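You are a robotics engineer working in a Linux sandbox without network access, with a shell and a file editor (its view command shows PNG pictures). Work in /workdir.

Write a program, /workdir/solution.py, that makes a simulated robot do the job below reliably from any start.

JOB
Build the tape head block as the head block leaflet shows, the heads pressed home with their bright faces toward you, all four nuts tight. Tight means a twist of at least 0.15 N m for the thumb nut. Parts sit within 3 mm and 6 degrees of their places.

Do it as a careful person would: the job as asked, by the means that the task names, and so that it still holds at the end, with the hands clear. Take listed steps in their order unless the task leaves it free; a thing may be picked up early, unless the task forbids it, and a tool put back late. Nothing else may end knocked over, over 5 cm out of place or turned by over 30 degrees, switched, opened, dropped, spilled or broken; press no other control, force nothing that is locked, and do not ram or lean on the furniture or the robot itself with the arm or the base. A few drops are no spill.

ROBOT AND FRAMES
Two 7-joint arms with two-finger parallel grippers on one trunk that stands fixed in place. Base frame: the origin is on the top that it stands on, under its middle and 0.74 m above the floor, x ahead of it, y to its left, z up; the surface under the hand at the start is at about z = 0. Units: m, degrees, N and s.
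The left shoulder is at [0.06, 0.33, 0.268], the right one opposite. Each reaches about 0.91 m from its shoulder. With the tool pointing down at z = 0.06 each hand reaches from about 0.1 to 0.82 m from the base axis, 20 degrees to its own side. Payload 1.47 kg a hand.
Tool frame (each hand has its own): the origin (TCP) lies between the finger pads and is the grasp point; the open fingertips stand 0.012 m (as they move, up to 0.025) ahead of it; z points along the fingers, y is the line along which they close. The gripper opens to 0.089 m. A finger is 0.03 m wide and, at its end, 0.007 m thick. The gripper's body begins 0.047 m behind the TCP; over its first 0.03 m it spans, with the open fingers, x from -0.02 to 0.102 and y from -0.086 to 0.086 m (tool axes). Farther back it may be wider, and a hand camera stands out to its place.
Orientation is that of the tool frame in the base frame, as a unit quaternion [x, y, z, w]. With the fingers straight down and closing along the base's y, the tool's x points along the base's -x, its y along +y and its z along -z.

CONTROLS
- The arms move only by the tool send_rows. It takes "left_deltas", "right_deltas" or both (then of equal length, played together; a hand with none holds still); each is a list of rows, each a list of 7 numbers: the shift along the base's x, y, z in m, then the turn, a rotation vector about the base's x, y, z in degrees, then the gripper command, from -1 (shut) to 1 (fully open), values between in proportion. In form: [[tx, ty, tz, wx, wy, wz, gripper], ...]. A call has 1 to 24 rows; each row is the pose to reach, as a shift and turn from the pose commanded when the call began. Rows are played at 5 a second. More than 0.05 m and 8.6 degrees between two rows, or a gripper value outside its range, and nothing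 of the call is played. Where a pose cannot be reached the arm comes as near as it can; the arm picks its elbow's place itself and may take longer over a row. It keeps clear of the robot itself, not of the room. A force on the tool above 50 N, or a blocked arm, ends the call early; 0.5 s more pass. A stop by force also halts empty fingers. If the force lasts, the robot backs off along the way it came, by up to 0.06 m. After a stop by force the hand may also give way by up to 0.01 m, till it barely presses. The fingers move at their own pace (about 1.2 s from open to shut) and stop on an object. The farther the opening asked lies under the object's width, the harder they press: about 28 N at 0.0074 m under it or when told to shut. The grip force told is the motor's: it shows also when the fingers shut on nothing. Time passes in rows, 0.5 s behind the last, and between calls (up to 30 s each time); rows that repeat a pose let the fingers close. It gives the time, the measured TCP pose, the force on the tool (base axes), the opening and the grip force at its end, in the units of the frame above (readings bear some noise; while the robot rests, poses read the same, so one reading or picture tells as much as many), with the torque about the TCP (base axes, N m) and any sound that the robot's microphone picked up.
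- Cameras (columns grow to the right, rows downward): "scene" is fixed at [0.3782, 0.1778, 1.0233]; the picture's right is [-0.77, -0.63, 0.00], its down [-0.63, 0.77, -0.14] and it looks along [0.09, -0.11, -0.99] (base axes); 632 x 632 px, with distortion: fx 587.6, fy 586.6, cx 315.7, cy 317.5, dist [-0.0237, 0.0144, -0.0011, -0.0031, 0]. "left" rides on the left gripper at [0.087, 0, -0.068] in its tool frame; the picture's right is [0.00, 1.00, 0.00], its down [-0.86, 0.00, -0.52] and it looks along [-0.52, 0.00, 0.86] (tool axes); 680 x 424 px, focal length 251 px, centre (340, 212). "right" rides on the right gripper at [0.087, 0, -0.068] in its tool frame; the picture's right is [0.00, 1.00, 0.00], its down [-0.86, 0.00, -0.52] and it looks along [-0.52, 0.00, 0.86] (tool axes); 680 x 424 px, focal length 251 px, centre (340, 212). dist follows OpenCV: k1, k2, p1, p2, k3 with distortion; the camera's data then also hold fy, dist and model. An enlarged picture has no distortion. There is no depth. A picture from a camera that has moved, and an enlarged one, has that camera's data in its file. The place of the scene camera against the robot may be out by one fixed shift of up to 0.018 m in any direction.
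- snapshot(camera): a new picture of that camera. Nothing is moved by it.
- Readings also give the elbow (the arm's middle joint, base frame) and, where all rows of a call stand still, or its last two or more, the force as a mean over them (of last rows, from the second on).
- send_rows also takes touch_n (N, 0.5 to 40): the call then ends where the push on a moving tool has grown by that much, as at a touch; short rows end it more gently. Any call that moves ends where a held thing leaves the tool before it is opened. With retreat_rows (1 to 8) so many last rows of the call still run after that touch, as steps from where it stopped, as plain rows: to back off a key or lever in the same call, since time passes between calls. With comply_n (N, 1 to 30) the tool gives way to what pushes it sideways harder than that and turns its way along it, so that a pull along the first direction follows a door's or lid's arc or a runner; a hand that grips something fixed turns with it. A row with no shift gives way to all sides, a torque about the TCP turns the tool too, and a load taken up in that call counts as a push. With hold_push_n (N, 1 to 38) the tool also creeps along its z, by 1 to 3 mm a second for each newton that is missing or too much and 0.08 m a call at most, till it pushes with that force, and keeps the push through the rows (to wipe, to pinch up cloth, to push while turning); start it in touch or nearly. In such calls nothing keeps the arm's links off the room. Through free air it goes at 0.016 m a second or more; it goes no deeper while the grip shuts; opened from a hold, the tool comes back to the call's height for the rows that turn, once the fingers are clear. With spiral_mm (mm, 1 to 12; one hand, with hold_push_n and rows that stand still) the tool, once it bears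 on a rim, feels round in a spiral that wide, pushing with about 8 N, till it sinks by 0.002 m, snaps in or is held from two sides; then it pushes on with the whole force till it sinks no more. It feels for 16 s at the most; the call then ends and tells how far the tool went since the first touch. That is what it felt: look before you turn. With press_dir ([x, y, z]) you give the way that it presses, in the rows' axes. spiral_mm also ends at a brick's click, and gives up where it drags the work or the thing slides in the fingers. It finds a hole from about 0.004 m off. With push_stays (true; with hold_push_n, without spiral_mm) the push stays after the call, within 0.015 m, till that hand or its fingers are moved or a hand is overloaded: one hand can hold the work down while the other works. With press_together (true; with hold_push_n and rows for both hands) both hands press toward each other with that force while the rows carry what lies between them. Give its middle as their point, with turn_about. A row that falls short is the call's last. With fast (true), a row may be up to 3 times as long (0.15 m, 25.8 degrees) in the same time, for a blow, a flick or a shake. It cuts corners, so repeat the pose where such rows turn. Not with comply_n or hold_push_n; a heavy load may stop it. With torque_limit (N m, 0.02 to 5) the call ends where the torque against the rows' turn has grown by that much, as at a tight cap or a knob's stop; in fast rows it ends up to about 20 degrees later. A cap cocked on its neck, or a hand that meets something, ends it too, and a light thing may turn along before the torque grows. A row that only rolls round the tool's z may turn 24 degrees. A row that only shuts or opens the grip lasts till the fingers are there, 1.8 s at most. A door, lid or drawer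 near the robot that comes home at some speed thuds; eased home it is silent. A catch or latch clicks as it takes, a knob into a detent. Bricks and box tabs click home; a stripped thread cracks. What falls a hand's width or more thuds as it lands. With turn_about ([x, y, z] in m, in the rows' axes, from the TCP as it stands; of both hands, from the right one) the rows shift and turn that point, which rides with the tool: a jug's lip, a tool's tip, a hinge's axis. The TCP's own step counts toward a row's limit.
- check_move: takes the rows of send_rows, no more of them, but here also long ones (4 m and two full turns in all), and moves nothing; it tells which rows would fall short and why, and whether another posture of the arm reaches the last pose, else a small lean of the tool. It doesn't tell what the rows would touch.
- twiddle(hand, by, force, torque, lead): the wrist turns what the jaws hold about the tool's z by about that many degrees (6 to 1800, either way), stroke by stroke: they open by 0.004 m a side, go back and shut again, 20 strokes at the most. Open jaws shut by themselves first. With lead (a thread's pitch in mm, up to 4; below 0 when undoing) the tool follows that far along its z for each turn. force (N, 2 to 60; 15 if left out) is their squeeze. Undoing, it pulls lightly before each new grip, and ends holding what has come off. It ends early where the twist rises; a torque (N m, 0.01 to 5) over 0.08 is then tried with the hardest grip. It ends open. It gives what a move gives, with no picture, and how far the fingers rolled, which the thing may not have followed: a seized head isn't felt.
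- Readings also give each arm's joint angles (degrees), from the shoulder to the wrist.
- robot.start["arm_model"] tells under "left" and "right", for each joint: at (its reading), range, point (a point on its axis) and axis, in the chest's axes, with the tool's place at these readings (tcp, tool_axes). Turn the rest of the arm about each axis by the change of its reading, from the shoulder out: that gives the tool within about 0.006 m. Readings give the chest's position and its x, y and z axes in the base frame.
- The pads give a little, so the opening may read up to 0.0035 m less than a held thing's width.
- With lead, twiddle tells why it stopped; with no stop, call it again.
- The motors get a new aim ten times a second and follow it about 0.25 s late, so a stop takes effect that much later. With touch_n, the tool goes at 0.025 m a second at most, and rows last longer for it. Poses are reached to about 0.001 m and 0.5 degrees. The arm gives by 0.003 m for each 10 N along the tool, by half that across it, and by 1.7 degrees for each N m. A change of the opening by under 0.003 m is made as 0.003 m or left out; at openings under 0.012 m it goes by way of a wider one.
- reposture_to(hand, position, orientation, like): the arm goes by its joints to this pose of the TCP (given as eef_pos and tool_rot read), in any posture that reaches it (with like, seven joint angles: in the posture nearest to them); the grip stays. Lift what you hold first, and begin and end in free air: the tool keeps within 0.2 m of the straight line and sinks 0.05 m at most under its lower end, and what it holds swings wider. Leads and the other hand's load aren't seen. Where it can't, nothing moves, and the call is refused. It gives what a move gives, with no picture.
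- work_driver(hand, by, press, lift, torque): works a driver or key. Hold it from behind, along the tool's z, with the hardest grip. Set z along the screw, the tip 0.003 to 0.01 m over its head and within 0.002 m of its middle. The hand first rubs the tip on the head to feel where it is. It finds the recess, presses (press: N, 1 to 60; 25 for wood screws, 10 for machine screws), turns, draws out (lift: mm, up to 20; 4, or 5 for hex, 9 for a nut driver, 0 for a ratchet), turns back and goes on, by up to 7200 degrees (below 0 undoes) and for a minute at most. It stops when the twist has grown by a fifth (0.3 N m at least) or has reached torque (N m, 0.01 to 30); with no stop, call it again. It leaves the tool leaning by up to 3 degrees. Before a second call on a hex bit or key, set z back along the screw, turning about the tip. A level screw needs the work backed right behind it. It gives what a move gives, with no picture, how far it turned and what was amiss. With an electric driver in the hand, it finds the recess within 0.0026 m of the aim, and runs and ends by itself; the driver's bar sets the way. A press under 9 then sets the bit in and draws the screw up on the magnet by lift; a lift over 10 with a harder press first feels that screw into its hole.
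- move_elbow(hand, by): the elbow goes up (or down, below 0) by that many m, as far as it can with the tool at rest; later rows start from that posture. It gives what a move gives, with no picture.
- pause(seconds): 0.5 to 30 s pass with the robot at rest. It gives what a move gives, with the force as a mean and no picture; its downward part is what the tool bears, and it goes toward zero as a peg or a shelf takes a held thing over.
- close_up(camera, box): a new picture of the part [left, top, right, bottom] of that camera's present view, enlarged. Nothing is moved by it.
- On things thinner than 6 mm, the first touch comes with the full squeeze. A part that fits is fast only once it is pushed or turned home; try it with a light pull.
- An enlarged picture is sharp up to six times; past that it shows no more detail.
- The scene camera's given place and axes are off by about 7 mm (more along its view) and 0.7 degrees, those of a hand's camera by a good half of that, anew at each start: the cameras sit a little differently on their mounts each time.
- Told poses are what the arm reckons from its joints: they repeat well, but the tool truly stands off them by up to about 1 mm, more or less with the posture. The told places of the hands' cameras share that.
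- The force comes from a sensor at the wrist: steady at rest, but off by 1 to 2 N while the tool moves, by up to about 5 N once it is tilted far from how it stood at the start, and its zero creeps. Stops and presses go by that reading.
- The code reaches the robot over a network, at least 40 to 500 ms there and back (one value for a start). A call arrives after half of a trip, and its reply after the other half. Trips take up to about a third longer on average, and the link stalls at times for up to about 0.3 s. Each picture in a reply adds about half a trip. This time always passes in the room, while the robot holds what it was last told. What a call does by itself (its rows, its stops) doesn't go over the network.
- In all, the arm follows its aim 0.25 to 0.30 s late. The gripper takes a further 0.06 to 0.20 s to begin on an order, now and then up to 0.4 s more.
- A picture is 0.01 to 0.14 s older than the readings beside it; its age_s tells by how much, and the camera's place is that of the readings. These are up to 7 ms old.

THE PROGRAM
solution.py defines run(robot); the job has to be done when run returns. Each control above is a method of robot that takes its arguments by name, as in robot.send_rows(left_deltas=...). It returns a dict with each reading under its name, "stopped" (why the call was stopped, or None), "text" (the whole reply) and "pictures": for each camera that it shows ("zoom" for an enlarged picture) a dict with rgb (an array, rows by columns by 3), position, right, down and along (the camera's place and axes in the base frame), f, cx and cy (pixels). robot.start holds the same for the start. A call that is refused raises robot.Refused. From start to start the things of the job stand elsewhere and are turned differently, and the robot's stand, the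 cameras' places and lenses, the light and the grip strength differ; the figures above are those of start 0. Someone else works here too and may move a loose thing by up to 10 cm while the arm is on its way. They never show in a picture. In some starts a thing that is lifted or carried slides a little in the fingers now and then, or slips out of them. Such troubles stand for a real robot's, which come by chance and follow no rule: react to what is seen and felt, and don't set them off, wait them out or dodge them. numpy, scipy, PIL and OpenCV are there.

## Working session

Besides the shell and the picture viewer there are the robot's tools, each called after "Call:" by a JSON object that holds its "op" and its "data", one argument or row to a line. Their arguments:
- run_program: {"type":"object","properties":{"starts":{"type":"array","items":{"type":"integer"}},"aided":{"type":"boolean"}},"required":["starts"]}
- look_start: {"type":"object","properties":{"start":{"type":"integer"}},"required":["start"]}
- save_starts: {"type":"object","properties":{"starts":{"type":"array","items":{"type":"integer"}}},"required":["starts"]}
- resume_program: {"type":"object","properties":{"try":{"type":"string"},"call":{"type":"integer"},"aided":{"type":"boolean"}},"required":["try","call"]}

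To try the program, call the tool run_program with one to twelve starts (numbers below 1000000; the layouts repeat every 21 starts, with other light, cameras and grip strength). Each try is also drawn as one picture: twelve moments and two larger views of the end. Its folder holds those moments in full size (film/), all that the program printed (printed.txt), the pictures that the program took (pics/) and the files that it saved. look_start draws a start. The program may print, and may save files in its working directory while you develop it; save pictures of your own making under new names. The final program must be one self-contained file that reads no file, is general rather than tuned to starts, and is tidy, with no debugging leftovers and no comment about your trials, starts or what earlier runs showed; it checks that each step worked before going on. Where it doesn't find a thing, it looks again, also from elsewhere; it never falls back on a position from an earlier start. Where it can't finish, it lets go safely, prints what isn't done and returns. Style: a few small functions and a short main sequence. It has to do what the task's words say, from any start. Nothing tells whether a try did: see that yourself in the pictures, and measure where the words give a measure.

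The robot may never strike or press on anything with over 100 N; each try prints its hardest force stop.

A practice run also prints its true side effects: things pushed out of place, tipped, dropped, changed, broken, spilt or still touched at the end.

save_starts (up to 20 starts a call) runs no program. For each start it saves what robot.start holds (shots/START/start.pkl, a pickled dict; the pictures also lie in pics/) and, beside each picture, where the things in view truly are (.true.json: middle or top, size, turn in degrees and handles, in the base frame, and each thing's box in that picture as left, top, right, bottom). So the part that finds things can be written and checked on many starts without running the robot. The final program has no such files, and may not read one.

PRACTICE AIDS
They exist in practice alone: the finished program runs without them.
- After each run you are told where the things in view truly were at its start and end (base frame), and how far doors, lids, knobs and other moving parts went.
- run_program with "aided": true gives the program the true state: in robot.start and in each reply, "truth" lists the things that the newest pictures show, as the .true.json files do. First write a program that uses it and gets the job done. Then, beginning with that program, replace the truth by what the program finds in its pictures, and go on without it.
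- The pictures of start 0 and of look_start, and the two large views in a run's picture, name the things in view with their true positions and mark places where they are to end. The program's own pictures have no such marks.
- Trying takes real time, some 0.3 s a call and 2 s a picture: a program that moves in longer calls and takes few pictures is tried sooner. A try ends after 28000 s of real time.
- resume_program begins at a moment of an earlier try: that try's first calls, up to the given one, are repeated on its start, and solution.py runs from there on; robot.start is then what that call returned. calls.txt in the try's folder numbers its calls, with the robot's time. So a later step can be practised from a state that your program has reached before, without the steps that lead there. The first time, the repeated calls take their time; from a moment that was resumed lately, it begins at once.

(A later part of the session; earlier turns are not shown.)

Call:
{"op": "run_program", "data": {
  "starts": [105,106,107,108,109,110,111,112,113,114,115,116],
  "aided": true
}}

```text
start 105: the program ran to its end; ended at 67 s after 35 calls; force stops 0; side effects: none; picture: runs/013_start105/film.png
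truly, at the start (base frame, m): hum shield middle [0.188, -0.063, 0.024], turned 155.0 degrees; tape guide middle [0.594, -0.171, 0.026], turned 30.0 degrees; nylon collar middle [0.676, 0.017, 0.016], turned 9.0 degrees; tape guide middle [0.275, -0.063, 0.026], turned -1.0 degrees; nylon collar middle [0.263, 0.003, 0.016], turned -165.0 degrees; idler roller middle [0.687, -0.048, 0.018], turned -119.0 degrees; pinch roller middle [0.205, 0.045, 0.018], turned 180.0 degrees; head cover middle [0.465, -0.125, 0.027], turned 180.0 degrees; erase head middle [0.729, -0.144, 0.021], turned 81.0 degrees; record head middle [0.739, 0.007, 0.021], turned 24.0 degrees; play head middle [0.828, -0.02, 0.021], turned 78.0 degrees; thumb nut middle [0.792, -0.13, 0.017], turned 172.0 degrees; thumb nut middle [0.164, -0.13, 0.017], turned 85.0 degrees; thumb nut middle [0.618, -0.096, 0.017], turned 129.0 degrees; thumb nut middle [0.46, -0.197, 0.017], turned -76.0 degrees; head block leaflet middle [0.465, -0.332, 0.133], turned 180.0 degrees
truly, at the end (base frame, m): hum shield middle [0.188, -0.063, 0.024], turned 155.0 degrees; tape guide middle [0.594, -0.171, 0.026], turned 30.0 degrees; nylon collar middle [0.676, 0.017, 0.016], turned 9.0 degrees; tape guide middle [0.275, -0.063, 0.026], turned -1.0 degrees; nylon collar middle [0.263, 0.003, 0.016], turned -165.0 degrees; idler roller middle [0.687, -0.048, 0.018], turned -119.0 degrees; pinch roller middle [0.205, 0.045, 0.018], turned 180.0 degrees; head cover middle [0.465, -0.125, 0.027], turned 180.0 degrees; erase head middle [0.729, -0.144, 0.021], turned 81.0 degrees; record head middle [0.739, 0.007, 0.021], turned 24.0 degrees; play head middle [0.828, -0.02, 0.021], turned 78.0 degrees; thumb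 nut middle [0.792, -0.13, 0.017], turned 172.0 degrees; thumb nut middle [0.164, -0.13, 0.017], turned 85.0 degrees; thumb nut middle [0.618, -0.096, 0.017], turned 129.0 degrees; thumb nut middle [0.46, -0.197, 0.017], turned -76.0 degrees; head block plate middle [0.465, -0.005, 0.045], turned 180.0 degrees
begin 1798317520.1845462
end 1798317629.051106

start 106: the program ran to its end; ended at 59 s after 35 calls; force stops 0; side effects: none; picture: runs/013_start106/film.png
truly, at the start (base frame, m): hum shield middle [0.103, 0.01, 0.024], turned 62.0 degrees; tape guide middle [0.538, -0.221, 0.009], turned 0.0 degrees; nylon collar middle [0.534, 0.089, 0.01], turned -170.0 degrees; tape guide middle [0.276, -0.107, 0.026], turned -88.0 degrees; nylon collar middle [0.247, -0.042, 0.016], turned -130.0 degrees; idler roller middle [0.761, -0.148, 0.018], turned 151.0 degrees; pinch roller middle [0.205, 0.045, 0.018], turned 180.0 degrees; head cover middle [0.465, -0.125, 0.027], turned -180.0 degrees; erase head middle [0.696, 0.028, 0.023], turned 0.0 degrees; record head middle [0.799, 0.073, 0.021], turned -96.0 degrees; play head middle [0.796, 0.014, 0.021], turned -74.0 degrees; thumb nut middle [0.687, -0.124, 0.017], turned -160.0 degrees; thumb nut middle [0.203, -0.13, 0.017], turned 16.0 degrees; thumb nut middle [0.636, -0.125, 0.017], turned -156.0 degrees; thumb nut middle [0.317, -0.129, 0.017], turned -133.0 degrees; head block plate middle [0.465, -0.005, 0.045], turned -180.0 degrees
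truly, at the end (base frame, m): hum shield middle [0.103, 0.01, 0.024], turned 62.0 degrees; tape guide middle [0.538, -0.221, 0.009], turned 0.0 degrees; nylon collar middle [0.534, 0.089, 0.01], turned -170.0 degrees; tape guide middle [0.276, -0.107, 0.026], turned -88.0 degrees; nylon collar middle [0.247, -0.042, 0.016], turned -130.0 degrees; idler roller middle [0.761, -0.148, 0.018], turned 151.0 degrees; pinch roller middle [0.205, 0.045, 0.018], turned 180.0 degrees; head cover middle [0.465, -0.125, 0.027], turned -180.0 degrees; erase head middle [0.696, 0.028, 0.023], turned 0.0 degrees; record head middle [0.799, 0.073, 0.021], turned -96.0 degrees; play head middle [0.796, 0.014, 0.021], turned -74.0 degrees; thumb nut middle [0.687, -0.124, 0.017], turned -160.0 degrees; thumb nut middle [0.203, -0.13, 0.017], turned 16.0 degrees; thumb nut middle [0.636, -0.125, 0.017], turned -156.0 degrees; thumb nut middle [0.317, -0.129, 0.017], turned -133.0 degrees; head block plate middle [0.465, -0.005, 0.045], turned -180.0 degrees
begin 1798317523.1532545
end 1798317624.0755515

start 107: the program ran to its end; ended at 61 s after 35 calls; force stops 0; side effects: none; picture: runs/013_start107/film.png
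truly, at the start (base frame, m): hum shield middle [0.152, -0.01, 0.024], turned 4.0 degrees; tape guide middle [0.619, -0.17, 0.026], turned -133.0 degrees; nylon collar middle [0.791, -0.127, 0.016], turned -38.0 degrees; tape guide middle [0.335, -0.102, 0.026], turned 53.0 degrees; nylon collar middle [0.234, -0.042, 0.016], turned -38.0 degrees; idler roller middle [0.735, -0.116, 0.018], turned -162.0 degrees; pinch roller middle [0.205, 0.045, 0.018], turned 180.0 degrees; head cover middle [0.465, -0.125, 0.027], turned 180.0 degrees; erase head middle [0.807, 0.091, 0.013], turned -2.0 degrees; record head middle [0.655, 0.003, 0.02], turned -166.0 degrees; play head middle [0.822, -0.024, 0.02], turned 154.0 degrees; thumb nut middle [0.736, -0.168, 0.017], turned -169.0 degrees; thumb nut middle [0.119, 0.089, 0.011], turned -165.0 degrees; thumb nut middle [0.522, -0.185, 0.017], turned 21.0 degrees; thumb nut middle [0.294, -0.02, 0.017], turned -93.0 degrees; head block leaflet middle [0.457, -0.33, 0.133], turned -178.0 degrees
truly, at the end (base frame, m): hum shield middle [0.152, -0.01, 0.024], turned 4.0 degrees; tape guide middle [0.619, -0.17, 0.026], turned -133.0 degrees; nylon collar middle [0.791, -0.127, 0.016], turned -38.0 degrees; tape guide middle [0.335, -0.102, 0.026], turned 53.0 degrees; nylon collar middle [0.234, -0.042, 0.016], turned -38.0 degrees; idler roller middle [0.735, -0.116, 0.018], turned -162.0 degrees; pinch roller middle [0.205, 0.045, 0.018], turned 180.0 degrees; head cover middle [0.465, -0.125, 0.027], turned 180.0 degrees; erase head middle [0.807, 0.091, 0.013], turned -2.0 degrees; record head middle [0.655, 0.003, 0.02], turned -166.0 degrees; play head middle [0.822, -0.024, 0.02], turned 154.0 degrees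; thumb nut middle [0.736, -0.168, 0.017], turned -169.0 degrees; thumb nut middle [0.119, 0.089, 0.011], turned -165.0 degrees; thumb nut middle [0.522, -0.185, 0.017], turned 21.0 degrees; thumb nut middle [0.294, -0.02, 0.017], turned -93.0 degrees; head block plate middle [0.465, -0.005, 0.045], turned 180.0 degrees
begin 1798317586.6333745
end 1798317695.853589

start 108: the program ran to its end; ended at 67 s after 35 calls; force stops 0; side effects: none; picture: runs/013_start108/film.png
truly, at the start (base frame, m): hum shield middle [0.115, -0.066, 0.024], turned -145.0 degrees; tape guide middle [0.57, -0.192, 0.026], turned -175.0 degrees; nylon collar middle [0.802, 0.022, 0.016], turned -97.0 degrees; tape guide middle [0.479, -0.179, 0.026], turned 83.0 degrees; nylon collar middle [0.263, -0.041, 0.016], turned 19.0 degrees; idler roller middle [0.748, -0.151, 0.018], turned -124.0 degrees; pinch roller middle [0.205, 0.045, 0.018], turned 180.0 degrees; head cover middle [0.465, -0.125, 0.027], turned 180.0 degrees; erase head middle [0.645, 0.056, 0.029], turned 180.0 degrees; record head middle [0.817, -0.036, 0.021], turned 87.0 degrees; play head middle [0.771, -0.044, 0.021], turned 5.0 degrees; thumb nut middle [0.69, -0.012, 0.017], turned 59.0 degrees; thumb nut middle [0.197, -0.088, 0.017], turned 70.0 degrees; thumb nut middle [0.665, -0.174, 0.017], turned -9.0 degrees; thumb nut middle [0.337, -0.182, 0.017], turned -134.0 degrees; head block plate middle [0.465, -0.005, 0.045], turned 180.0 degrees
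truly, at the end (base frame, m): hum shield middle [0.115, -0.066, 0.024], turned -145.0 degrees; tape guide middle [0.57, -0.192, 0.026], turned -175.0 degrees; nylon collar middle [0.802, 0.022, 0.016], turned -97.0 degrees; tape guide middle [0.479, -0.179, 0.026], turned 83.0 degrees; nylon collar middle [0.263, -0.041, 0.016], turned 19.0 degrees; idler roller middle [0.748, -0.151, 0.018], turned -124.0 degrees; pinch roller middle [0.205, 0.045, 0.018], turned 180.0 degrees; head cover middle [0.465, -0.125, 0.027], turned 180.0 degrees; erase head middle [0.645, 0.056, 0.029], turned 180.0 degrees; record head middle [0.817, -0.036, 0.021], turned 87.0 degrees; play head middle [0.771, -0.044, 0.021], turned 5.0 degrees; thumb nut middle [0.69, -0.012, 0.017], turned 59.0 degrees; thumb nut middle [0.197, -0.088, 0.017], turned 70.0 degrees; thumb nut middle [0.665, -0.174, 0.017], turned -9.0 degrees; thumb nut middle [0.337, -0.182, 0.017], turned -134.0 degrees; head block plate middle [0.465, -0.005, 0.045], turned 180.0 degrees
begin 1798317522.3348262
end 1798317635.7304423

start 109: the program ran to its end; ended at 61 s after 35 calls; force stops 0; side effects: none; picture: runs/013_start109/film.png
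truly, at the start (base frame, m): hum shield middle [0.419, 0.108, 0.013], turned -7.0 degrees; tape guide middle [0.645, -0.01, 0.026], turned 180.0 degrees; nylon collar middle [0.606, 0.078, 0.016], turned -170.0 degrees; tape guide middle [0.248, -0.09, 0.026], turned -154.0 degrees; nylon collar middle [0.258, -0.048, 0.016], turned 91.0 degrees; idler roller middle [0.782, -0.075, 0.018], turned -71.0 degrees; pinch roller middle [0.205, 0.045, 0.018], turned 180.0 degrees; head cover middle [0.465, -0.125, 0.027], turned 180.0 degrees; erase head middle [0.806, -0.016, 0.021], turned -49.0 degrees; record head middle [0.713, -0.008, 0.021], turned -89.0 degrees; play head middle [0.706, -0.043, 0.021], turned -3.0 degrees; thumb nut middle [0.695, -0.153, 0.017], turned 105.0 degrees; thumb nut middle [0.15, -0.009, 0.017], turned 147.0 degrees; thumb nut middle [0.628, -0.135, 0.017], turned 171.0 degrees; thumb nut middle [0.51, -0.177, 0.017], turned -145.0 degrees; head block leaflet middle [0.436, -0.345, 0.133], turned 180.0 degrees
truly, at the end (base frame, m): hum shield middle [0.419, 0.108, 0.013], turned -7.0 degrees; tape guide middle [0.645, -0.01, 0.026], turned 180.0 degrees; nylon collar middle [0.606, 0.078, 0.016], turned -170.0 degrees; tape guide middle [0.248, -0.09, 0.026], turned -154.0 degrees; nylon collar middle [0.258, -0.048, 0.016], turned 91.0 degrees; idler roller middle [0.782, -0.075, 0.018], turned -71.0 degrees; pinch roller middle [0.205, 0.045, 0.018], turned 180.0 degrees; head cover middle [0.465, -0.125, 0.027], turned 180.0 degrees; erase head middle [0.806, -0.016, 0.021], turned -49.0 degrees; record head middle [0.713, -0.008, 0.021], turned -89.0 degrees; play head middle [0.706, -0.043, 0.021], turned -3.0 degrees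; thumb nut middle [0.695, -0.153, 0.017], turned 105.0 degrees; thumb nut middle [0.15, -0.009, 0.017], turned 147.0 degrees; thumb nut middle [0.628, -0.135, 0.017], turned 171.0 degrees; thumb nut middle [0.51, -0.177, 0.017], turned -145.0 degrees; head block plate middle [0.465, -0.005, 0.045], turned 180.0 degrees
begin 1798317521.5801349
end 1798317624.4287827

start 110: the program ran to its end; ended at 65 s after 35 calls; force stops 0; side effects: none; picture: runs/013_start110/film.png
truly, at the start (base frame, m): hum shield middle [0.18, -0.091, 0.024], turned 95.0 degrees; tape guide middle [0.645, -0.01, 0.026], turned 180.0 degrees; nylon collar middle [0.724, -0.164, 0.016], turned -58.0 degrees; tape guide middle [0.267, -0.085, 0.026], turned -79.0 degrees; nylon collar middle [0.221, -0.049, 0.016], turned -117.0 degrees; idler roller middle [0.788, -0.087, 0.018], turned 101.0 degrees; pinch roller middle [0.205, 0.045, 0.018], turned 180.0 degrees; head cover middle [0.465, -0.125, 0.027], turned 180.0 degrees; erase head middle [0.714, -0.092, 0.021], turned -25.0 degrees; record head middle [0.787, 0.073, 0.023], turned 100.0 degrees; play head middle [0.469, 0.101, 0.011], turned 70.0 degrees; thumb nut middle [0.814, -0.028, 0.017], turned 89.0 degrees; thumb nut middle [0.157, 0.066, 0.017], turned -171.0 degrees; thumb nut middle [0.673, -0.169, 0.017], turned 95.0 degrees; thumb nut middle [0.357, -0.186, 0.017], turned 18.0 degrees; head block leaflet middle [0.484, -0.325, 0.133], turned -179.0 degrees
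truly, at the end (base frame, m): hum shield middle [0.18, -0.091, 0.024], turned 95.0 degrees; tape guide middle [0.645, -0.01, 0.026], turned 180.0 degrees; nylon collar middle [0.724, -0.164, 0.016], turned -58.0 degrees; tape guide middle [0.267, -0.085, 0.026], turned -79.0 degrees; nylon collar middle [0.221, -0.049, 0.016], turned -117.0 degrees; idler roller middle [0.788, -0.087, 0.018], turned 101.0 degrees; pinch roller middle [0.205, 0.045, 0.018], turned 180.0 degrees; head cover middle [0.465, -0.125, 0.027], turned 180.0 degrees; erase head middle [0.714, -0.092, 0.021], turned -25.0 degrees; record head middle [0.787, 0.073, 0.023], turned 100.0 degrees; play head middle [0.469, 0.101, 0.011], turned 70.0 degrees; thumb nut middle [0.814, -0.028, 0.017], turned 89.0 degrees; thumb nut middle [0.157, 0.066, 0.017], turned -171.0 degrees; thumb nut middle [0.673, -0.169, 0.017], turned 95.0 degrees; thumb nut middle [0.357, -0.186, 0.017], turned 18.0 degrees; head block plate middle [0.465, -0.005, 0.045], turned 180.0 degrees
begin 1798317550.9977891
end 1798317662.532123

start 111: the program ran to its end; ended at 64 s after 35 calls; force stops 0; side effects: none; picture: runs/013_start111/film.png
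truly, at the start (base frame, m): hum shield middle [0.168, -0.03, 0.024], turned -1.0 degrees; tape guide middle [0.398, -0.197, 0.026], turned -1.0 degrees; nylon collar middle [0.748, -0.119, 0.016], turned 7.0 degrees; tape guide middle [0.252, -0.145, 0.026], turned 177.0 degrees; nylon collar middle [0.264, 0.04, 0.016], turned 97.0 degrees; idler roller middle [0.826, -0.026, 0.018], turned -49.0 degrees; pinch roller middle [0.205, 0.045, 0.018], turned 180.0 degrees; head cover middle [0.465, -0.125, 0.027], turned 180.0 degrees; erase head middle [0.695, -0.029, 0.021], turned -41.0 degrees; record head middle [0.745, -0.07, 0.021], turned 114.0 degrees; play head middle [0.521, 0.103, 0.011], turned 93.0 degrees; thumb nut middle [0.723, 0.022, 0.017], turned 160.0 degrees; thumb nut middle [0.098, -0.004, 0.017], turned 53.0 degrees; thumb nut middle [0.681, -0.126, 0.017], turned -17.0 degrees; thumb nut middle [0.327, -0.142, 0.017], turned 37.0 degrees; head block leaflet middle [0.485, -0.34, 0.133], turned 179.0 degrees
truly, at the end (base frame, m): hum shield middle [0.168, -0.03, 0.024], turned -1.0 degrees; tape guide middle [0.398, -0.197, 0.026], turned -1.0 degrees; nylon collar middle [0.748, -0.119, 0.016], turned 7.0 degrees; tape guide middle [0.252, -0.145, 0.026], turned 177.0 degrees; nylon collar middle [0.264, 0.04, 0.016], turned 97.0 degrees; idler roller middle [0.826, -0.026, 0.018], turned -49.0 degrees; pinch roller middle [0.205, 0.045, 0.018], turned 180.0 degrees; head cover middle [0.465, -0.125, 0.027], turned 180.0 degrees; erase head middle [0.695, -0.029, 0.021], turned -41.0 degrees; record head middle [0.745, -0.07, 0.021], turned 114.0 degrees; play head middle [0.521, 0.103, 0.011], turned 93.0 degrees; thumb nut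 middle [0.723, 0.022, 0.017], turned 160.0 degrees; thumb nut middle [0.098, -0.004, 0.017], turned 53.0 degrees; thumb nut middle [0.681, -0.126, 0.017], turned -17.0 degrees; thumb nut middle [0.327, -0.142, 0.017], turned 37.0 degrees; head block plate middle [0.465, -0.005, 0.045], turned 180.0 degrees
begin 1798317551.930321
end 1798317663.175663

start 112: the program ran to its end; ended at 64 s after 35 calls; force stops 0; side effects: none; picture: runs/013_start112/film.png
truly, at the start (base frame, m): hum shield middle [0.138, 0.058, 0.024], turned 125.0 degrees; tape guide middle [0.539, -0.179, 0.026], turned 12.0 degrees; nylon collar middle [0.709, -0.172, 0.016], turned -152.0 degrees; tape guide middle [0.275, -0.153, 0.026], turned -86.0 degrees; nylon collar middle [0.23, -0.01, 0.016], turned 180.0 degrees; idler roller middle [0.704, -0.107, 0.018], turned -169.0 degrees; pinch roller middle [0.205, 0.045, 0.018], turned 180.0 degrees; head cover middle [0.465, -0.125, 0.027], turned 180.0 degrees; erase head middle [0.645, 0.056, 0.029], turned 180.0 degrees; record head middle [0.743, -0.03, 0.021], turned 66.0 degrees; play head middle [0.83, -0.04, 0.021], turned -151.0 degrees; thumb nut middle [0.773, 0.015, 0.017], turned -48.0 degrees; thumb nut middle [0.141, -0.021, 0.017], turned -35.0 degrees; thumb nut middle [0.609, -0.12, 0.017], turned 86.0 degrees; thumb nut middle [0.424, -0.198, 0.017], turned 94.0 degrees; head block leaflet middle [0.427, -0.341, 0.133], turned -180.0 degrees
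truly, at the end (base frame, m): hum shield middle [0.138, 0.058, 0.024], turned 125.0 degrees; tape guide middle [0.539, -0.179, 0.026], turned 12.0 degrees; nylon collar middle [0.709, -0.172, 0.016], turned -152.0 degrees; tape guide middle [0.275, -0.153, 0.026], turned -86.0 degrees; nylon collar middle [0.23, -0.01, 0.016], turned 180.0 degrees; idler roller middle [0.704, -0.107, 0.018], turned -169.0 degrees; pinch roller middle [0.205, 0.045, 0.018], turned 180.0 degrees; head cover middle [0.465, -0.125, 0.027], turned 180.0 degrees; erase head middle [0.645, 0.056, 0.029], turned 180.0 degrees; record head middle [0.743, -0.03, 0.021], turned 66.0 degrees; play head middle [0.83, -0.04, 0.021], turned -151.0 degrees; thumb nut middle [0.773, 0.015, 0.017], turned -48.0 degrees; thumb nut middle [0.141, -0.021, 0.017], turned -35.0 degrees; thumb nut middle [0.609, -0.12, 0.017], turned 86.0 degrees; thumb nut middle [0.424, -0.198, 0.017], turned 94.0 degrees; head block plate middle [0.465, -0.005, 0.045], turned 180.0 degrees
begin 1798317585.7556212
end 1798317698.1293488

start 113: the program ran to its end; ended at 78 s after 35 calls; force stops 0; side effects: none; picture: runs/013_start113/film.png
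truly, at the start (base frame, m): hum shield middle [0.179, -0.115, 0.024], turned 46.0 degrees; tape guide middle [0.625, -0.034, 0.026], turned -5.0 degrees; nylon collar middle [0.73, -0.057, 0.016], turned 106.0 degrees; tape guide middle [0.3, -0.137, 0.026], turned -142.0 degrees; nylon collar middle [0.249, -0.047, 0.016], turned -58.0 degrees; idler roller middle [0.826, 0.053, 0.018], turned -165.0 degrees; pinch roller middle [0.205, 0.045, 0.018], turned 180.0 degrees; head cover middle [0.465, -0.125, 0.027], turned 180.0 degrees; erase head middle [0.812, -0.027, 0.021], turned 62.0 degrees; record head middle [0.698, -0.181, 0.021], turned -101.0 degrees; play head middle [0.66, 0.014, 0.021], turned 51.0 degrees; thumb nut middle [0.805, -0.106, 0.017], turned -101.0 degrees; thumb nut middle [0.192, -0.051, 0.017], turned -176.0 degrees; thumb nut middle [0.521, -0.182, 0.017], turned -67.0 degrees; thumb nut middle [0.458, -0.184, 0.017], turned -170.0 degrees; head block leaflet middle [0.487, -0.337, 0.133], turned -178.0 degrees
truly, at the end (base frame, m): hum shield middle [0.179, -0.115, 0.024], turned 46.0 degrees; tape guide middle [0.625, -0.034, 0.026], turned -5.0 degrees; nylon collar middle [0.73, -0.057, 0.016], turned 106.0 degrees; tape guide middle [0.3, -0.137, 0.026], turned -142.0 degrees; nylon collar middle [0.249, -0.047, 0.016], turned -58.0 degrees; idler roller middle [0.826, 0.053, 0.018], turned -165.0 degrees; pinch roller middle [0.205, 0.045, 0.018], turned 180.0 degrees; head cover middle [0.465, -0.125, 0.027], turned 180.0 degrees; erase head middle [0.812, -0.027, 0.021], turned 62.0 degrees; record head middle [0.698, -0.181, 0.021], turned -101.0 degrees; play head middle [0.66, 0.014, 0.021], turned 51.0 degrees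; thumb nut middle [0.805, -0.106, 0.017], turned -101.0 degrees; thumb nut middle [0.192, -0.051, 0.017], turned -176.0 degrees; thumb nut middle [0.521, -0.182, 0.017], turned -67.0 degrees; thumb nut middle [0.458, -0.184, 0.017], turned -170.0 degrees; head block plate middle [0.465, -0.005, 0.045], turned 180.0 degrees
begin 1798317552.9162831
end 1798317679.3906448

start 114: the program ran to its end; ended at 66 s after 35 calls; force stops 0; side effects: none; picture: runs/013_start114/film.png
truly, at the start (base frame, m): hum shield middle [0.316, 0.111, 0.014], turned -22.0 degrees; tape guide middle [0.667, -0.163, 0.026], turned 42.0 degrees; nylon collar middle [0.546, 0.095, 0.009], turned 176.0 degrees; tape guide middle [0.428, -0.171, 0.026], turned -19.0 degrees; nylon collar middle [0.209, -0.009, 0.016], turned 164.0 degrees; idler roller middle [0.743, -0.11, 0.018], turned 159.0 degrees; pinch roller middle [0.252, 0.047, 0.018], turned 82.0 degrees; head cover middle [0.465, -0.125, 0.027], turned 180.0 degrees; erase head middle [0.793, -0.094, 0.021], turned 151.0 degrees; record head middle [0.831, -0.023, 0.022], turned -66.0 degrees; play head middle [0.82, 0.053, 0.021], turned 178.0 degrees; thumb nut middle [0.704, -0.038, 0.017], turned -120.0 degrees; thumb nut middle [0.562, -0.197, 0.017], turned -34.0 degrees; thumb nut middle [0.312, -0.101, 0.017], turned 119.0 degrees; head block leaflet middle [0.466, -0.33, 0.133], turned -179.0 degrees; head block tray middle [0.465, -0.06, 0.011], turned 180.0 degrees
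truly, at the end (base frame, m): hum shield middle [0.316, 0.111, 0.014], turned -22.0 degrees; tape guide middle [0.667, -0.163, 0.026], turned 42.0 degrees; nylon collar middle [0.546, 0.095, 0.009], turned 176.0 degrees; tape guide middle [0.428, -0.171, 0.026], turned -19.0 degrees; nylon collar middle [0.209, -0.009, 0.016], turned 164.0 degrees; idler roller middle [0.743, -0.11, 0.018], turned 159.0 degrees; pinch roller middle [0.252, 0.047, 0.018], turned 82.0 degrees; head cover middle [0.465, -0.125, 0.027], turned 180.0 degrees; erase head middle [0.793, -0.094, 0.021], turned 151.0 degrees; record head middle [0.831, -0.023, 0.022], turned -66.0 degrees; play head middle [0.82, 0.053, 0.021], turned 178.0 degrees; thumb nut middle [0.704, -0.038, 0.017], turned -120.0 degrees; thumb nut middle [0.11, -0.057, 0.017], turned 107.0 degrees; thumb nut middle [0.562, -0.197, 0.017], turned -34.0 degrees; thumb nut middle [0.312, -0.101, 0.017], turned 119.0 degrees; head block plate middle [0.465, -0.005, 0.045], turned 180.0 degrees
begin 1798317551.0167043
end 1798317662.2456105

start 115: the program ran to its end; ended at 61 s after 35 calls; force stops 0; side effects: none; picture: runs/013_start115/film.png
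truly, at the start (base frame, m): hum shield middle [0.21, -0.087, 0.024], turned 3.0 degrees; tape guide middle [0.518, -0.175, 0.026], turned -24.0 degrees; nylon collar middle [0.739, -0.058, 0.016], turned 56.0 degrees; tape guide middle [0.432, -0.182, 0.026], turned -172.0 degrees; nylon collar middle [0.217, -0.045, 0.016], turned -52.0 degrees; idler roller middle [0.648, -0.007, 0.018], turned -52.0 degrees; pinch roller middle [0.252, 0.047, 0.018], turned 122.0 degrees; head cover middle [0.465, -0.125, 0.027], turned 180.0 degrees; erase head middle [0.741, -0.139, 0.021], turned 58.0 degrees; record head middle [0.824, -0.062, 0.021], turned 17.0 degrees; play head middle [0.705, 0.019, 0.021], turned 106.0 degrees; thumb nut middle [0.796, -0.119, 0.017], turned 154.0 degrees; thumb nut middle [0.635, -0.113, 0.017], turned -125.0 degrees; thumb nut middle [0.319, -0.142, 0.017], turned 148.0 degrees; head block leaflet middle [0.437, -0.341, 0.133], turned -179.0 degrees; head block plate middle [0.465, -0.005, 0.045], turned 180.0 degrees
truly, at the end (base frame, m): hum shield middle [0.21, -0.087, 0.024], turned 3.0 degrees; tape guide middle [0.518, -0.175, 0.026], turned -24.0 degrees; nylon collar middle [0.739, -0.058, 0.016], turned 56.0 degrees; tape guide middle [0.432, -0.182, 0.026], turned -172.0 degrees; nylon collar middle [0.217, -0.045, 0.016], turned -52.0 degrees; idler roller middle [0.648, -0.007, 0.018], turned -52.0 degrees; pinch roller middle [0.252, 0.047, 0.018], turned 122.0 degrees; head cover middle [0.465, -0.125, 0.027], turned 180.0 degrees; erase head middle [0.741, -0.139, 0.021], turned 58.0 degrees; record head middle [0.824, -0.062, 0.021], turned 17.0 degrees; play head middle [0.705, 0.019, 0.021], turned 106.0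 degrees; thumb nut middle [0.796, -0.119, 0.017], turned 154.0 degrees; thumb nut middle [0.124, 0.053, 0.017], turned 172.0 degrees; thumb nut middle [0.635, -0.113, 0.017], turned -125.0 degrees; thumb nut middle [0.319, -0.142, 0.017], turned 148.0 degrees; head block plate middle [0.465, -0.005, 0.045], turned 180.0 degrees
begin 1798317587.1058352
end 1798317696.776909

start 116: the program ran to its end; ended at 64 s after 35 calls; force stops 0; side effects: none; picture: runs/013_start116/film.png
truly, at the start (base frame, m): hum shield middle [0.43, 0.097, 0.018], turned 164.0 degrees; tape guide middle [0.424, -0.197, 0.026], turned 168.0 degrees; nylon collar middle [0.795, 0.059, 0.016], turned 121.0 degrees; tape guide middle [0.286, -0.154, 0.026], turned -162.0 degrees; nylon collar middle [0.204, -0.021, 0.016], turned -13.0 degrees; idler roller middle [0.703, -0.035, 0.018], turned 117.0 degrees; pinch roller middle [0.205, 0.045, 0.018], turned 180.0 degrees; head cover middle [0.465, -0.125, 0.027], turned 180.0 degrees; erase head middle [0.687, 0.021, 0.02], turned 56.0 degrees; record head middle [0.773, -0.049, 0.02], turned -38.0 degrees; play head middle [0.793, -0.126, 0.02], turned 91.0 degrees; thumb nut middle [0.705, -0.169, 0.017], turned -69.0 degrees; thumb nut middle [0.237, -0.123, 0.017], turned 130.0 degrees; thumb nut middle [0.633, -0.117, 0.017], turned -48.0 degrees; thumb nut middle [0.321, -0.11, 0.017], turned 126.0 degrees; head block leaflet middle [0.475, -0.34, 0.133], turned -179.0 degrees
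truly, at the end (base frame, m): hum shield middle [0.43, 0.097, 0.018], turned 164.0 degrees; tape guide middle [0.424, -0.197, 0.026], turned 168.0 degrees; nylon collar middle [0.795, 0.059, 0.016], turned 121.0 degrees; tape guide middle [0.286, -0.154, 0.026], turned -162.0 degrees; nylon collar middle [0.204, -0.021, 0.016], turned -13.0 degrees; idler roller middle [0.703, -0.035, 0.018], turned 117.0 degrees; pinch roller middle [0.205, 0.045, 0.018], turned 180.0 degrees; head cover middle [0.465, -0.125, 0.027], turned 180.0 degrees; erase head middle [0.687, 0.021, 0.02], turned 56.0 degrees; record head middle [0.773, -0.049, 0.02], turned -38.0 degrees; play head middle [0.793, -0.126, 0.02], turned 91.0 degrees; thumb nut middle [0.705, -0.169, 0.017], turned -69.0 degrees; thumb nut middle [0.237, -0.123, 0.017], turned 130.0 degrees; thumb nut middle [0.633, -0.117, 0.017], turned -48.0 degrees; thumb nut middle [0.321, -0.11, 0.017], turned 126.0 degrees; head block plate middle [0.465, -0.005, 0.045], turned 180.0 degrees
begin 1798317587.185397
end 1798317698.7139976
```

Call:
{"op": "run_program", "data": {
  "starts": [117,118,119,120,121,122,123,124,125],
  "aided": true
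}}

```text
start 117: the program ran to its end; ended at 60 s after 35 calls; force stops 0; side effects: none; picture: runs/014_start117/film.png
truly, at the start (base frame, m): hum shield middle [0.189, 0.043, 0.024], turned 121.0 degrees; tape guide middle [0.496, -0.167, 0.026], turned 169.0 degrees; nylon collar middle [0.744, -0.178, 0.016], turned -174.0 degrees; tape guide middle [0.382, -0.196, 0.026], turned 174.0 degrees; nylon collar middle [0.308, -0.031, 0.016], turned -107.0 degrees; idler roller middle [0.861, -0.101, 0.018], turned -120.0 degrees; pinch roller middle [0.284, 0.049, 0.018], turned 42.0 degrees; head cover middle [0.515, -0.125, 0.027], turned 180.0 degrees; erase head middle [0.806, 0.017, 0.021], turned 37.0 degrees; record head middle [0.79, -0.148, 0.021], turned 168.0 degrees; play head middle [0.713, 0.019, 0.021], turned -125.0 degrees; thumb nut middle [0.74, -0.121, 0.017], turned 12.0 degrees; thumb nut middle [0.192, -0.066, 0.017], turned 22.0 degrees; thumb nut middle [0.695, -0.075, 0.017], turned 180.0 degrees; thumb nut middle [0.619, -0.185, 0.017], turned 42.0 degrees; head block plate middle [0.515, -0.005, 0.045], turned 180.0 degrees
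truly, at the end (base frame, m): hum shield middle [0.189, 0.043, 0.024], turned 121.0 degrees; tape guide middle [0.496, -0.167, 0.026], turned 169.0 degrees; nylon collar middle [0.744, -0.178, 0.016], turned -174.0 degrees; tape guide middle [0.382, -0.196, 0.026], turned 174.0 degrees; nylon collar middle [0.308, -0.031, 0.016], turned -107.0 degrees; idler roller middle [0.861, -0.101, 0.018], turned -120.0 degrees; pinch roller middle [0.284, 0.049, 0.018], turned 42.0 degrees; head cover middle [0.515, -0.125, 0.027], turned 180.0 degrees; erase head middle [0.806, 0.017, 0.021], turned 37.0 degrees; record head middle [0.79, -0.148, 0.021], turned 168.0 degrees; play head middle [0.713, 0.019, 0.021], turned -125.0 degrees; thumb nut middle [0.74, -0.121, 0.017], turned 12.0 degrees; thumb nut middle [0.192, -0.066, 0.017], turned 22.0 degrees; thumb nut middle [0.695, -0.075, 0.017], turned 180.0 degrees; thumb nut middle [0.619, -0.185, 0.017], turned 42.0 degrees; head block plate middle [0.515, -0.005, 0.045], turned 180.0 degrees
begin 1798317781.9460044
end 1798317877.4029772

start 118: the program ran to its end; ended at 66 s after 35 calls; force stops 0; side effects: none; picture: runs/014_start118/film.png
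truly, at the start (base frame, m): hum shield middle [0.156, 0.044, 0.024], turned 94.0 degrees; tape guide middle [0.591, -0.105, 0.026], turned 178.0 degrees; nylon collar middle [0.641, 0.02, 0.016], turned -126.0 degrees; tape guide middle [0.485, -0.219, 0.009], turned -179.0 degrees; nylon collar middle [0.218, -0.056, 0.016], turned 76.0 degrees; idler roller middle [0.805, -0.017, 0.018], turned 46.0 degrees; pinch roller middle [0.205, 0.045, 0.018], turned 180.0 degrees; head cover middle [0.465, -0.125, 0.027], turned 180.0 degrees; erase head middle [0.686, -0.058, 0.021], turned -144.0 degrees; record head middle [0.83, 0.053, 0.021], turned -38.0 degrees; play head middle [0.61, 0.099, 0.015], turned 150.0 degrees; thumb nut middle [0.778, -0.113, 0.017], turned 118.0 degrees; thumb nut middle [0.137, -0.08, 0.017], turned -157.0 degrees; thumb nut middle [0.635, -0.153, 0.017], turned 64.0 degrees; thumb nut middle [0.384, -0.174, 0.017], turned 33.0 degrees; head block leaflet middle [0.453, -0.333, 0.133], turned -179.0 degrees
truly, at the end (base frame, m): hum shield middle [0.156, 0.044, 0.024], turned 94.0 degrees; tape guide middle [0.591, -0.105, 0.026], turned 178.0 degrees; nylon collar middle [0.641, 0.02, 0.016], turned -126.0 degrees; tape guide middle [0.485, -0.219, 0.009], turned -179.0 degrees; nylon collar middle [0.218, -0.056, 0.016], turned 76.0 degrees; idler roller middle [0.805, -0.017, 0.018], turned 46.0 degrees; pinch roller middle [0.205, 0.045, 0.018], turned 180.0 degrees; head cover middle [0.465, -0.125, 0.027], turned 180.0 degrees; erase head middle [0.686, -0.058, 0.021], turned -144.0 degrees; record head middle [0.83, 0.053, 0.021], turned -38.0 degrees; play head middle [0.61, 0.099, 0.015], turned 150.0 degrees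; thumb nut middle [0.778, -0.113, 0.017], turned 118.0 degrees; thumb nut middle [0.137, -0.08, 0.017], turned -157.0 degrees; thumb nut middle [0.635, -0.153, 0.017], turned 64.0 degrees; thumb nut middle [0.384, -0.174, 0.017], turned 33.0 degrees; head block plate middle [0.465, -0.005, 0.045], turned 180.0 degrees
begin 1798317752.7622452
end 1798317855.3007565

start 119: the program ran to its end; ended at 78 s after 35 calls; force stops 0; side effects: none; picture: runs/014_start119/film.png
truly, at the start (base frame, m): hum shield middle [0.11, 0.029, 0.024], turned -103.0 degrees; tape guide middle [0.678, -0.119, 0.026], turned -128.0 degrees; nylon collar middle [0.717, -0.137, 0.016], turned 164.0 degrees; tape guide middle [0.5, -0.216, 0.009], turned 180.0 degrees; nylon collar middle [0.23, -0.01, 0.016], turned 180.0 degrees; idler roller middle [0.646, 0.007, 0.018], turned 133.0 degrees; pinch roller middle [0.205, 0.045, 0.018], turned 180.0 degrees; head cover middle [0.465, -0.125, 0.027], turned 180.0 degrees; erase head middle [0.809, -0.01, 0.021], turned 38.0 degrees; record head middle [0.442, 0.111, 0.011], turned 80.0 degrees; play head middle [0.828, 0.041, 0.021], turned -94.0 degrees; thumb nut middle [0.787, -0.136, 0.017], turned -24.0 degrees; thumb nut middle [0.185, -0.099, 0.017], turned -138.0 degrees; thumb nut middle [0.595, -0.118, 0.017], turned 115.0 degrees; thumb nut middle [0.452, -0.21, 0.011], turned -100.0 degrees; head block leaflet middle [0.465, -0.332, 0.133], turned 180.0 degrees
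truly, at the end (base frame, m): hum shield middle [0.11, 0.029, 0.024], turned -103.0 degrees; tape guide middle [0.678, -0.119, 0.026], turned -128.0 degrees; nylon collar middle [0.717, -0.137, 0.016], turned 164.0 degrees; tape guide middle [0.5, -0.216, 0.009], turned 180.0 degrees; nylon collar middle [0.23, -0.01, 0.016], turned 180.0 degrees; idler roller middle [0.646, 0.007, 0.018], turned 133.0 degrees; pinch roller middle [0.205, 0.045, 0.018], turned 180.0 degrees; head cover middle [0.465, -0.125, 0.027], turned 180.0 degrees; erase head middle [0.809, -0.01, 0.021], turned 38.0 degrees; record head middle [0.442, 0.111, 0.011], turned 80.0 degrees; play head middle [0.828, 0.041, 0.021], turned -94.0 degrees; thumb nut middle [0.787, -0.136, 0.017], turned -24.0 degrees; thumb nut middle [0.185, -0.099, 0.017], turned -138.0 degrees; thumb nut middle [0.595, -0.118, 0.017], turned 115.0 degrees; thumb nut middle [0.452, -0.21, 0.011], turned -100.0 degrees; head block plate middle [0.465, -0.005, 0.045], turned 180.0 degrees
begin 1798317783.8379362
end 1798317895.7966118

start 120: the program ran to its end; ended at 64 s after 35 calls; force stops 0; side effects: none; picture: runs/014_start120/film.png
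truly, at the start (base frame, m): hum shield middle [0.118, 0.06, 0.024], turned 150.0 degrees; tape guide middle [0.332, -0.146, 0.026], turned -64.0 degrees; nylon collar middle [0.737, -0.087, 0.016], turned -114.0 degrees; tape guide middle [0.285, -0.01, 0.026], turned 180.0 degrees; nylon collar middle [0.22, -0.019, 0.016], turned 162.0 degrees; idler roller middle [0.809, -0.046, 0.018], turned -22.0 degrees; pinch roller middle [0.234, 0.05, 0.018], turned -55.0 degrees; head cover middle [0.465, -0.125, 0.027], turned 180.0 degrees; erase head middle [0.83, 0.099, 0.015], turned 179.0 degrees; record head middle [0.53, 0.091, 0.011], turned 91.0 degrees; play head middle [0.805, 0.011, 0.021], turned -36.0 degrees; thumb nut middle [0.692, -0.162, 0.017], turned -142.0 degrees; thumb nut middle [0.231, -0.15, 0.017], turned 79.0 degrees; thumb nut middle [0.394, -0.21, 0.011], turned -130.0 degrees; thumb nut middle [0.287, -0.16, 0.017], turned -160.0 degrees; head block leaflet middle [0.478, -0.335, 0.133], turned 180.0 degrees
truly, at the end (base frame, m): hum shield middle [0.118, 0.06, 0.024], turned 150.0 degrees; tape guide middle [0.332, -0.146, 0.026], turned -64.0 degrees; nylon collar middle [0.737, -0.087, 0.016], turned -114.0 degrees; tape guide middle [0.285, -0.01, 0.026], turned 180.0 degrees; nylon collar middle [0.22, -0.019, 0.016], turned 162.0 degrees; idler roller middle [0.809, -0.046, 0.018], turned -22.0 degrees; pinch roller middle [0.234, 0.05, 0.018], turned -55.0 degrees; head cover middle [0.465, -0.125, 0.027], turned 180.0 degrees; erase head middle [0.83, 0.099, 0.015], turned 179.0 degrees; record head middle [0.53, 0.091, 0.011], turned 91.0 degrees; play head middle [0.805, 0.011, 0.021], turned -36.0 degrees; thumb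 nut middle [0.692, -0.162, 0.017], turned -142.0 degrees; thumb nut middle [0.231, -0.15, 0.017], turned 79.0 degrees; thumb nut middle [0.394, -0.21, 0.011], turned -130.0 degrees; thumb nut middle [0.287, -0.16, 0.017], turned -160.0 degrees; head block plate middle [0.465, -0.005, 0.045], turned 180.0 degrees
begin 1798317752.5560484
end 1798317854.162703

start 121: the program ran to its end; ended at 68 s after 35 calls; force stops 0; side effects: none; picture: runs/014_start121/film.png
truly, at the start (base frame, m): hum shield middle [0.28, 0.051, 0.024], turned 180.0 degrees; tape guide middle [0.474, -0.19, 0.026], turned 5.0 degrees; nylon collar middle [0.68, 0.008, 0.016], turned 72.0 degrees; tape guide middle [0.349, -0.187, 0.026], turned -171.0 degrees; nylon collar middle [0.24, -0.053, 0.016], turned -41.0 degrees; idler roller middle [0.694, -0.11, 0.018], turned 31.0 degrees; pinch roller middle [0.205, 0.045, 0.018], turned 180.0 degrees; head cover middle [0.465, -0.125, 0.027], turned 180.0 degrees; erase head middle [0.752, -0.159, 0.021], turned 115.0 degrees; record head middle [0.814, -0.064, 0.021], turned -6.0 degrees; play head middle [0.768, -0.115, 0.021], turned -122.0 degrees; thumb nut middle [0.773, 0.024, 0.017], turned -54.0 degrees; thumb nut middle [0.363, 0.088, 0.011], turned 111.0 degrees; thumb nut middle [0.6, -0.118, 0.017], turned 46.0 degrees; thumb nut middle [0.299, -0.089, 0.017], turned 167.0 degrees; head block leaflet middle [0.416, -0.329, 0.133], turned -178.0 degrees
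truly, at the end (base frame, m): hum shield middle [0.28, 0.051, 0.024], turned 180.0 degrees; tape guide middle [0.474, -0.19, 0.026], turned 5.0 degrees; nylon collar middle [0.68, 0.008, 0.016], turned 72.0 degrees; tape guide middle [0.349, -0.187, 0.026], turned -171.0 degrees; nylon collar middle [0.24, -0.053, 0.016], turned -41.0 degrees; idler roller middle [0.694, -0.11, 0.018], turned 31.0 degrees; pinch roller middle [0.205, 0.045, 0.018], turned 180.0 degrees; head cover middle [0.465, -0.125, 0.027], turned 180.0 degrees; erase head middle [0.752, -0.159, 0.021], turned 115.0 degrees; record head middle [0.814, -0.064, 0.021], turned -6.0 degrees; play head middle [0.768, -0.115, 0.021], turned -122.0 degrees; thumb nut middle [0.773, 0.024, 0.017], turned -54.0 degrees; thumb nut middle [0.363, 0.088, 0.011], turned 111.0 degrees; thumb nut middle [0.6, -0.118, 0.017], turned 46.0 degrees; thumb nut middle [0.299, -0.089, 0.017], turned 167.0 degrees; head block plate middle [0.465, -0.005, 0.045], turned 180.0 degrees
begin 1798317811.613534
end 1798317916.2958777

start 122: the program ran to its end; ended at 62 s after 35 calls; force stops 0; side effects: none; picture: runs/014_start122/film.png
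truly, at the start (base frame, m): hum shield middle [0.134, -0.098, 0.024], turned -152.0 degrees; tape guide middle [0.648, -0.125, 0.026], turned 84.0 degrees; nylon collar middle [0.639, 0.017, 0.016], turned 39.0 degrees; tape guide middle [0.275, -0.147, 0.026], turned -172.0 degrees; nylon collar middle [0.254, 0.04, 0.016], turned 108.0 degrees; idler roller middle [0.755, -0.127, 0.018], turned -150.0 degrees; pinch roller middle [0.205, 0.045, 0.018], turned 180.0 degrees; head cover middle [0.465, -0.125, 0.027], turned 180.0 degrees; erase head middle [0.695, -0.17, 0.021], turned -143.0 degrees; record head middle [0.805, 0.035, 0.021], turned 174.0 degrees; play head middle [0.802, -0.044, 0.021], turned 2.0 degrees; thumb nut middle [0.683, 0.015, 0.017], turned -79.0 degrees; thumb nut middle [0.103, 0.055, 0.017], turned -75.0 degrees; thumb nut middle [0.641, -0.036, 0.017], turned 127.0 degrees; thumb nut middle [0.414, -0.196, 0.017], turned -7.0 degrees; head block leaflet middle [0.471, -0.34, 0.133], turned -179.0 degrees
truly, at the end (base frame, m): hum shield middle [0.134, -0.098, 0.024], turned -152.0 degrees; tape guide middle [0.648, -0.125, 0.026], turned 84.0 degrees; nylon collar middle [0.639, 0.017, 0.016], turned 39.0 degrees; tape guide middle [0.275, -0.147, 0.026], turned -172.0 degrees; nylon collar middle [0.254, 0.04, 0.016], turned 108.0 degrees; idler roller middle [0.755, -0.127, 0.018], turned -150.0 degrees; pinch roller middle [0.205, 0.045, 0.018], turned 180.0 degrees; head cover middle [0.465, -0.125, 0.027], turned 180.0 degrees; erase head middle [0.695, -0.17, 0.021], turned -143.0 degrees; record head middle [0.805, 0.035, 0.021], turned 174.0 degrees; play head middle [0.802, -0.044, 0.021], turned 2.0 degrees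; thumb nut middle [0.683, 0.015, 0.017], turned -79.0 degrees; thumb nut middle [0.103, 0.055, 0.017], turned -75.0 degrees; thumb nut middle [0.641, -0.036, 0.017], turned 127.0 degrees; thumb nut middle [0.414, -0.196, 0.017], turned -7.0 degrees; head block plate middle [0.465, -0.005, 0.045], turned 180.0 degrees
begin 1798317751.939207
end 1798317852.8189328

start 123: the program ran to its end; ended at 70 s after 35 calls; force stops 0; side effects: none; picture: runs/014_start123/film.png
truly, at the start (base frame, m): hum shield middle [0.11, -0.031, 0.024], turned 179.0 degrees; tape guide middle [0.609, -0.094, 0.026], turned -77.0 degrees; nylon collar middle [0.613, 0.089, 0.01], turned 15.0 degrees; tape guide middle [0.311, -0.164, 0.026], turned -32.0 degrees; nylon collar middle [0.242, 0.012, 0.016], turned -93.0 degrees; idler roller middle [0.807, 0.059, 0.018], turned 48.0 degrees; pinch roller middle [0.256, -0.06, 0.018], turned 16.0 degrees; head cover middle [0.465, -0.125, 0.027], turned -180.0 degrees; erase head middle [0.794, -0.038, 0.021], turned -72.0 degrees; record head middle [0.636, 0.018, 0.021], turned 69.0 degrees; play head middle [0.759, -0.132, 0.021], turned -109.0 degrees; thumb nut middle [0.72, -0.067, 0.017], turned 23.0 degrees; thumb nut middle [0.256, 0.061, 0.017], turned -157.0 degrees; thumb nut middle [0.582, -0.181, 0.017], turned -127.0 degrees; thumb nut middle [0.532, -0.208, 0.012], turned -31.0 degrees; head block leaflet middle [0.476, -0.339, 0.133], turned -180.0 degrees
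truly, at the end (base frame, m): hum shield middle [0.11, -0.031, 0.024], turned 179.0 degrees; tape guide middle [0.609, -0.094, 0.026], turned -77.0 degrees; nylon collar middle [0.613, 0.089, 0.01], turned 15.0 degrees; tape guide middle [0.311, -0.164, 0.026], turned -32.0 degrees; nylon collar middle [0.242, 0.012, 0.016], turned -93.0 degrees; idler roller middle [0.807, 0.059, 0.018], turned 48.0 degrees; pinch roller middle [0.256, -0.06, 0.018], turned 16.0 degrees; head cover middle [0.465, -0.125, 0.027], turned -180.0 degrees; erase head middle [0.794, -0.038, 0.021], turned -72.0 degrees; record head middle [0.636, 0.018, 0.021], turned 69.0 degrees; play head middle [0.759, -0.132, 0.021], turned -109.0 degrees; thumb nut middle [0.72, -0.067, 0.017], turned 23.0 degrees; thumb nut middle [0.256, 0.061, 0.017], turned -157.0 degrees; thumb nut middle [0.582, -0.181, 0.017], turned -127.0 degrees; thumb nut middle [0.532, -0.208, 0.012], turned -31.0 degrees; head block plate middle [0.465, -0.005, 0.045], turned -180.0 degrees
begin 1798317782.2708244
end 1798317887.7989607

start 124: the program ran to its end; ended at 59 s after 35 calls; force stops 0; side effects: none; picture: runs/014_start124/film.png
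truly, at the start (base frame, m): hum shield middle [0.135, -0.075, 0.024], turned -2.0 degrees; tape guide middle [0.592, -0.13, 0.026], turned -4.0 degrees; nylon collar middle [0.629, 0.019, 0.016], turned -122.0 degrees; tape guide middle [0.292, -0.122, 0.026], turned 170.0 degrees; idler roller middle [0.741, -0.124, 0.018], turned 141.0 degrees; pinch roller middle [0.228, 0.04, 0.018], turned 45.0 degrees; head cover middle [0.465, -0.125, 0.027], turned 180.0 degrees; erase head middle [0.779, -0.049, 0.021], turned 92.0 degrees; record head middle [0.45, 0.091, 0.01], turned 90.0 degrees; play head middle [0.848, 0.101, 0.011], turned -86.0 degrees; thumb nut middle [0.801, 0.031, 0.017], turned -27.0 degrees; thumb nut middle [0.233, -0.131, 0.017], turned 89.0 degrees; thumb nut middle [0.655, -0.143, 0.017], turned 33.0 degrees; thumb nut middle [0.271, -0.024, 0.017], turned -31.0 degrees; head block leaflet middle [0.414, -0.331, 0.133], turned -178.0 degrees; head block plate middle [0.465, -0.005, 0.045], turned 180.0 degrees
truly, at the end (base frame, m): hum shield middle [0.135, -0.075, 0.024], turned -2.0 degrees; tape guide middle [0.592, -0.13, 0.026], turned -4.0 degrees; nylon collar middle [0.629, 0.019, 0.016], turned -122.0 degrees; tape guide middle [0.292, -0.122, 0.026], turned 170.0 degrees; nylon collar middle [0.216, -0.049, 0.016], turned -109.0 degrees; idler roller middle [0.741, -0.124, 0.018], turned 141.0 degrees; pinch roller middle [0.228, 0.04, 0.018], turned 45.0 degrees; head cover middle [0.465, -0.125, 0.027], turned 180.0 degrees; erase head middle [0.779, -0.049, 0.021], turned 92.0 degrees; record head middle [0.45, 0.091, 0.01], turned 90.0 degrees; play head middle [0.848, 0.101, 0.011], turned -86.0 degrees; thumb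 nut middle [0.801, 0.031, 0.017], turned -27.0 degrees; thumb nut middle [0.233, -0.131, 0.017], turned 89.0 degrees; thumb nut middle [0.655, -0.143, 0.017], turned 33.0 degrees; thumb nut middle [0.271, -0.024, 0.017], turned -31.0 degrees; head block plate middle [0.465, -0.005, 0.045], turned 180.0 degrees
begin 1798317780.793505
end 1798317873.9068208

start 125: the program ran to its end; ended at 63 s after 35 calls; force stops 0; side effects: none; picture: runs/014_start125/film.png
truly, at the start (base frame, m): hum shield middle [0.187, -0.01, 0.024], turned 136.0 degrees; tape guide middle [0.527, -0.173, 0.026], turned 60.0 degrees; nylon collar middle [0.719, -0.131, 0.016], turned -103.0 degrees; tape guide middle [0.323, -0.176, 0.026], turned 75.0 degrees; nylon collar middle [0.243, -0.028, 0.016], turned -82.0 degrees; idler roller middle [0.71, -0.075, 0.018], turned 180.0 degrees; pinch roller middle [0.205, 0.045, 0.018], turned 180.0 degrees; head cover middle [0.465, -0.125, 0.027], turned 180.0 degrees; erase head middle [0.399, 0.103, 0.011], turned -72.0 degrees; record head middle [0.672, -0.002, 0.021], turned -136.0 degrees; play head middle [0.825, -0.049, 0.021], turned -41.0 degrees; thumb nut middle [0.797, -0.004, 0.017], turned 35.0 degrees; thumb nut middle [0.129, 0.022, 0.017], turned 2.0 degrees; thumb nut middle [0.678, -0.147, 0.017], turned -102.0 degrees; thumb nut middle [0.425, -0.197, 0.017], turned 130.0 degrees; head block leaflet middle [0.456, -0.339, 0.133], turned 178.0 degrees
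truly, at the end (base frame, m): hum shield middle [0.187, -0.01, 0.024], turned 136.0 degrees; tape guide middle [0.527, -0.173, 0.026], turned 60.0 degrees; nylon collar middle [0.719, -0.131, 0.016], turned -103.0 degrees; tape guide middle [0.323, -0.176, 0.026], turned 75.0 degrees; nylon collar middle [0.243, -0.028, 0.016], turned -82.0 degrees; idler roller middle [0.71, -0.075, 0.018], turned 180.0 degrees; pinch roller middle [0.205, 0.045, 0.018], turned 180.0 degrees; head cover middle [0.465, -0.125, 0.027], turned 180.0 degrees; erase head middle [0.399, 0.103, 0.011], turned -72.0 degrees; record head middle [0.672, -0.002, 0.021], turned -136.0 degrees; play head middle [0.825, -0.049, 0.021], turned -41.0 degrees; thumb nut middle [0.797, -0.004, 0.017], turned 35.0 degrees; thumb nut middle [0.129, 0.022, 0.017], turned 2.0 degrees; thumb nut middle [0.678, -0.147, 0.017], turned -102.0 degrees; thumb nut middle [0.425, -0.197, 0.017], turned 130.0 degrees; head block plate middle [0.465, -0.005, 0.045], turned 180.0 degrees
begin 1798317751.0066752
end 1798317854.4304552
```

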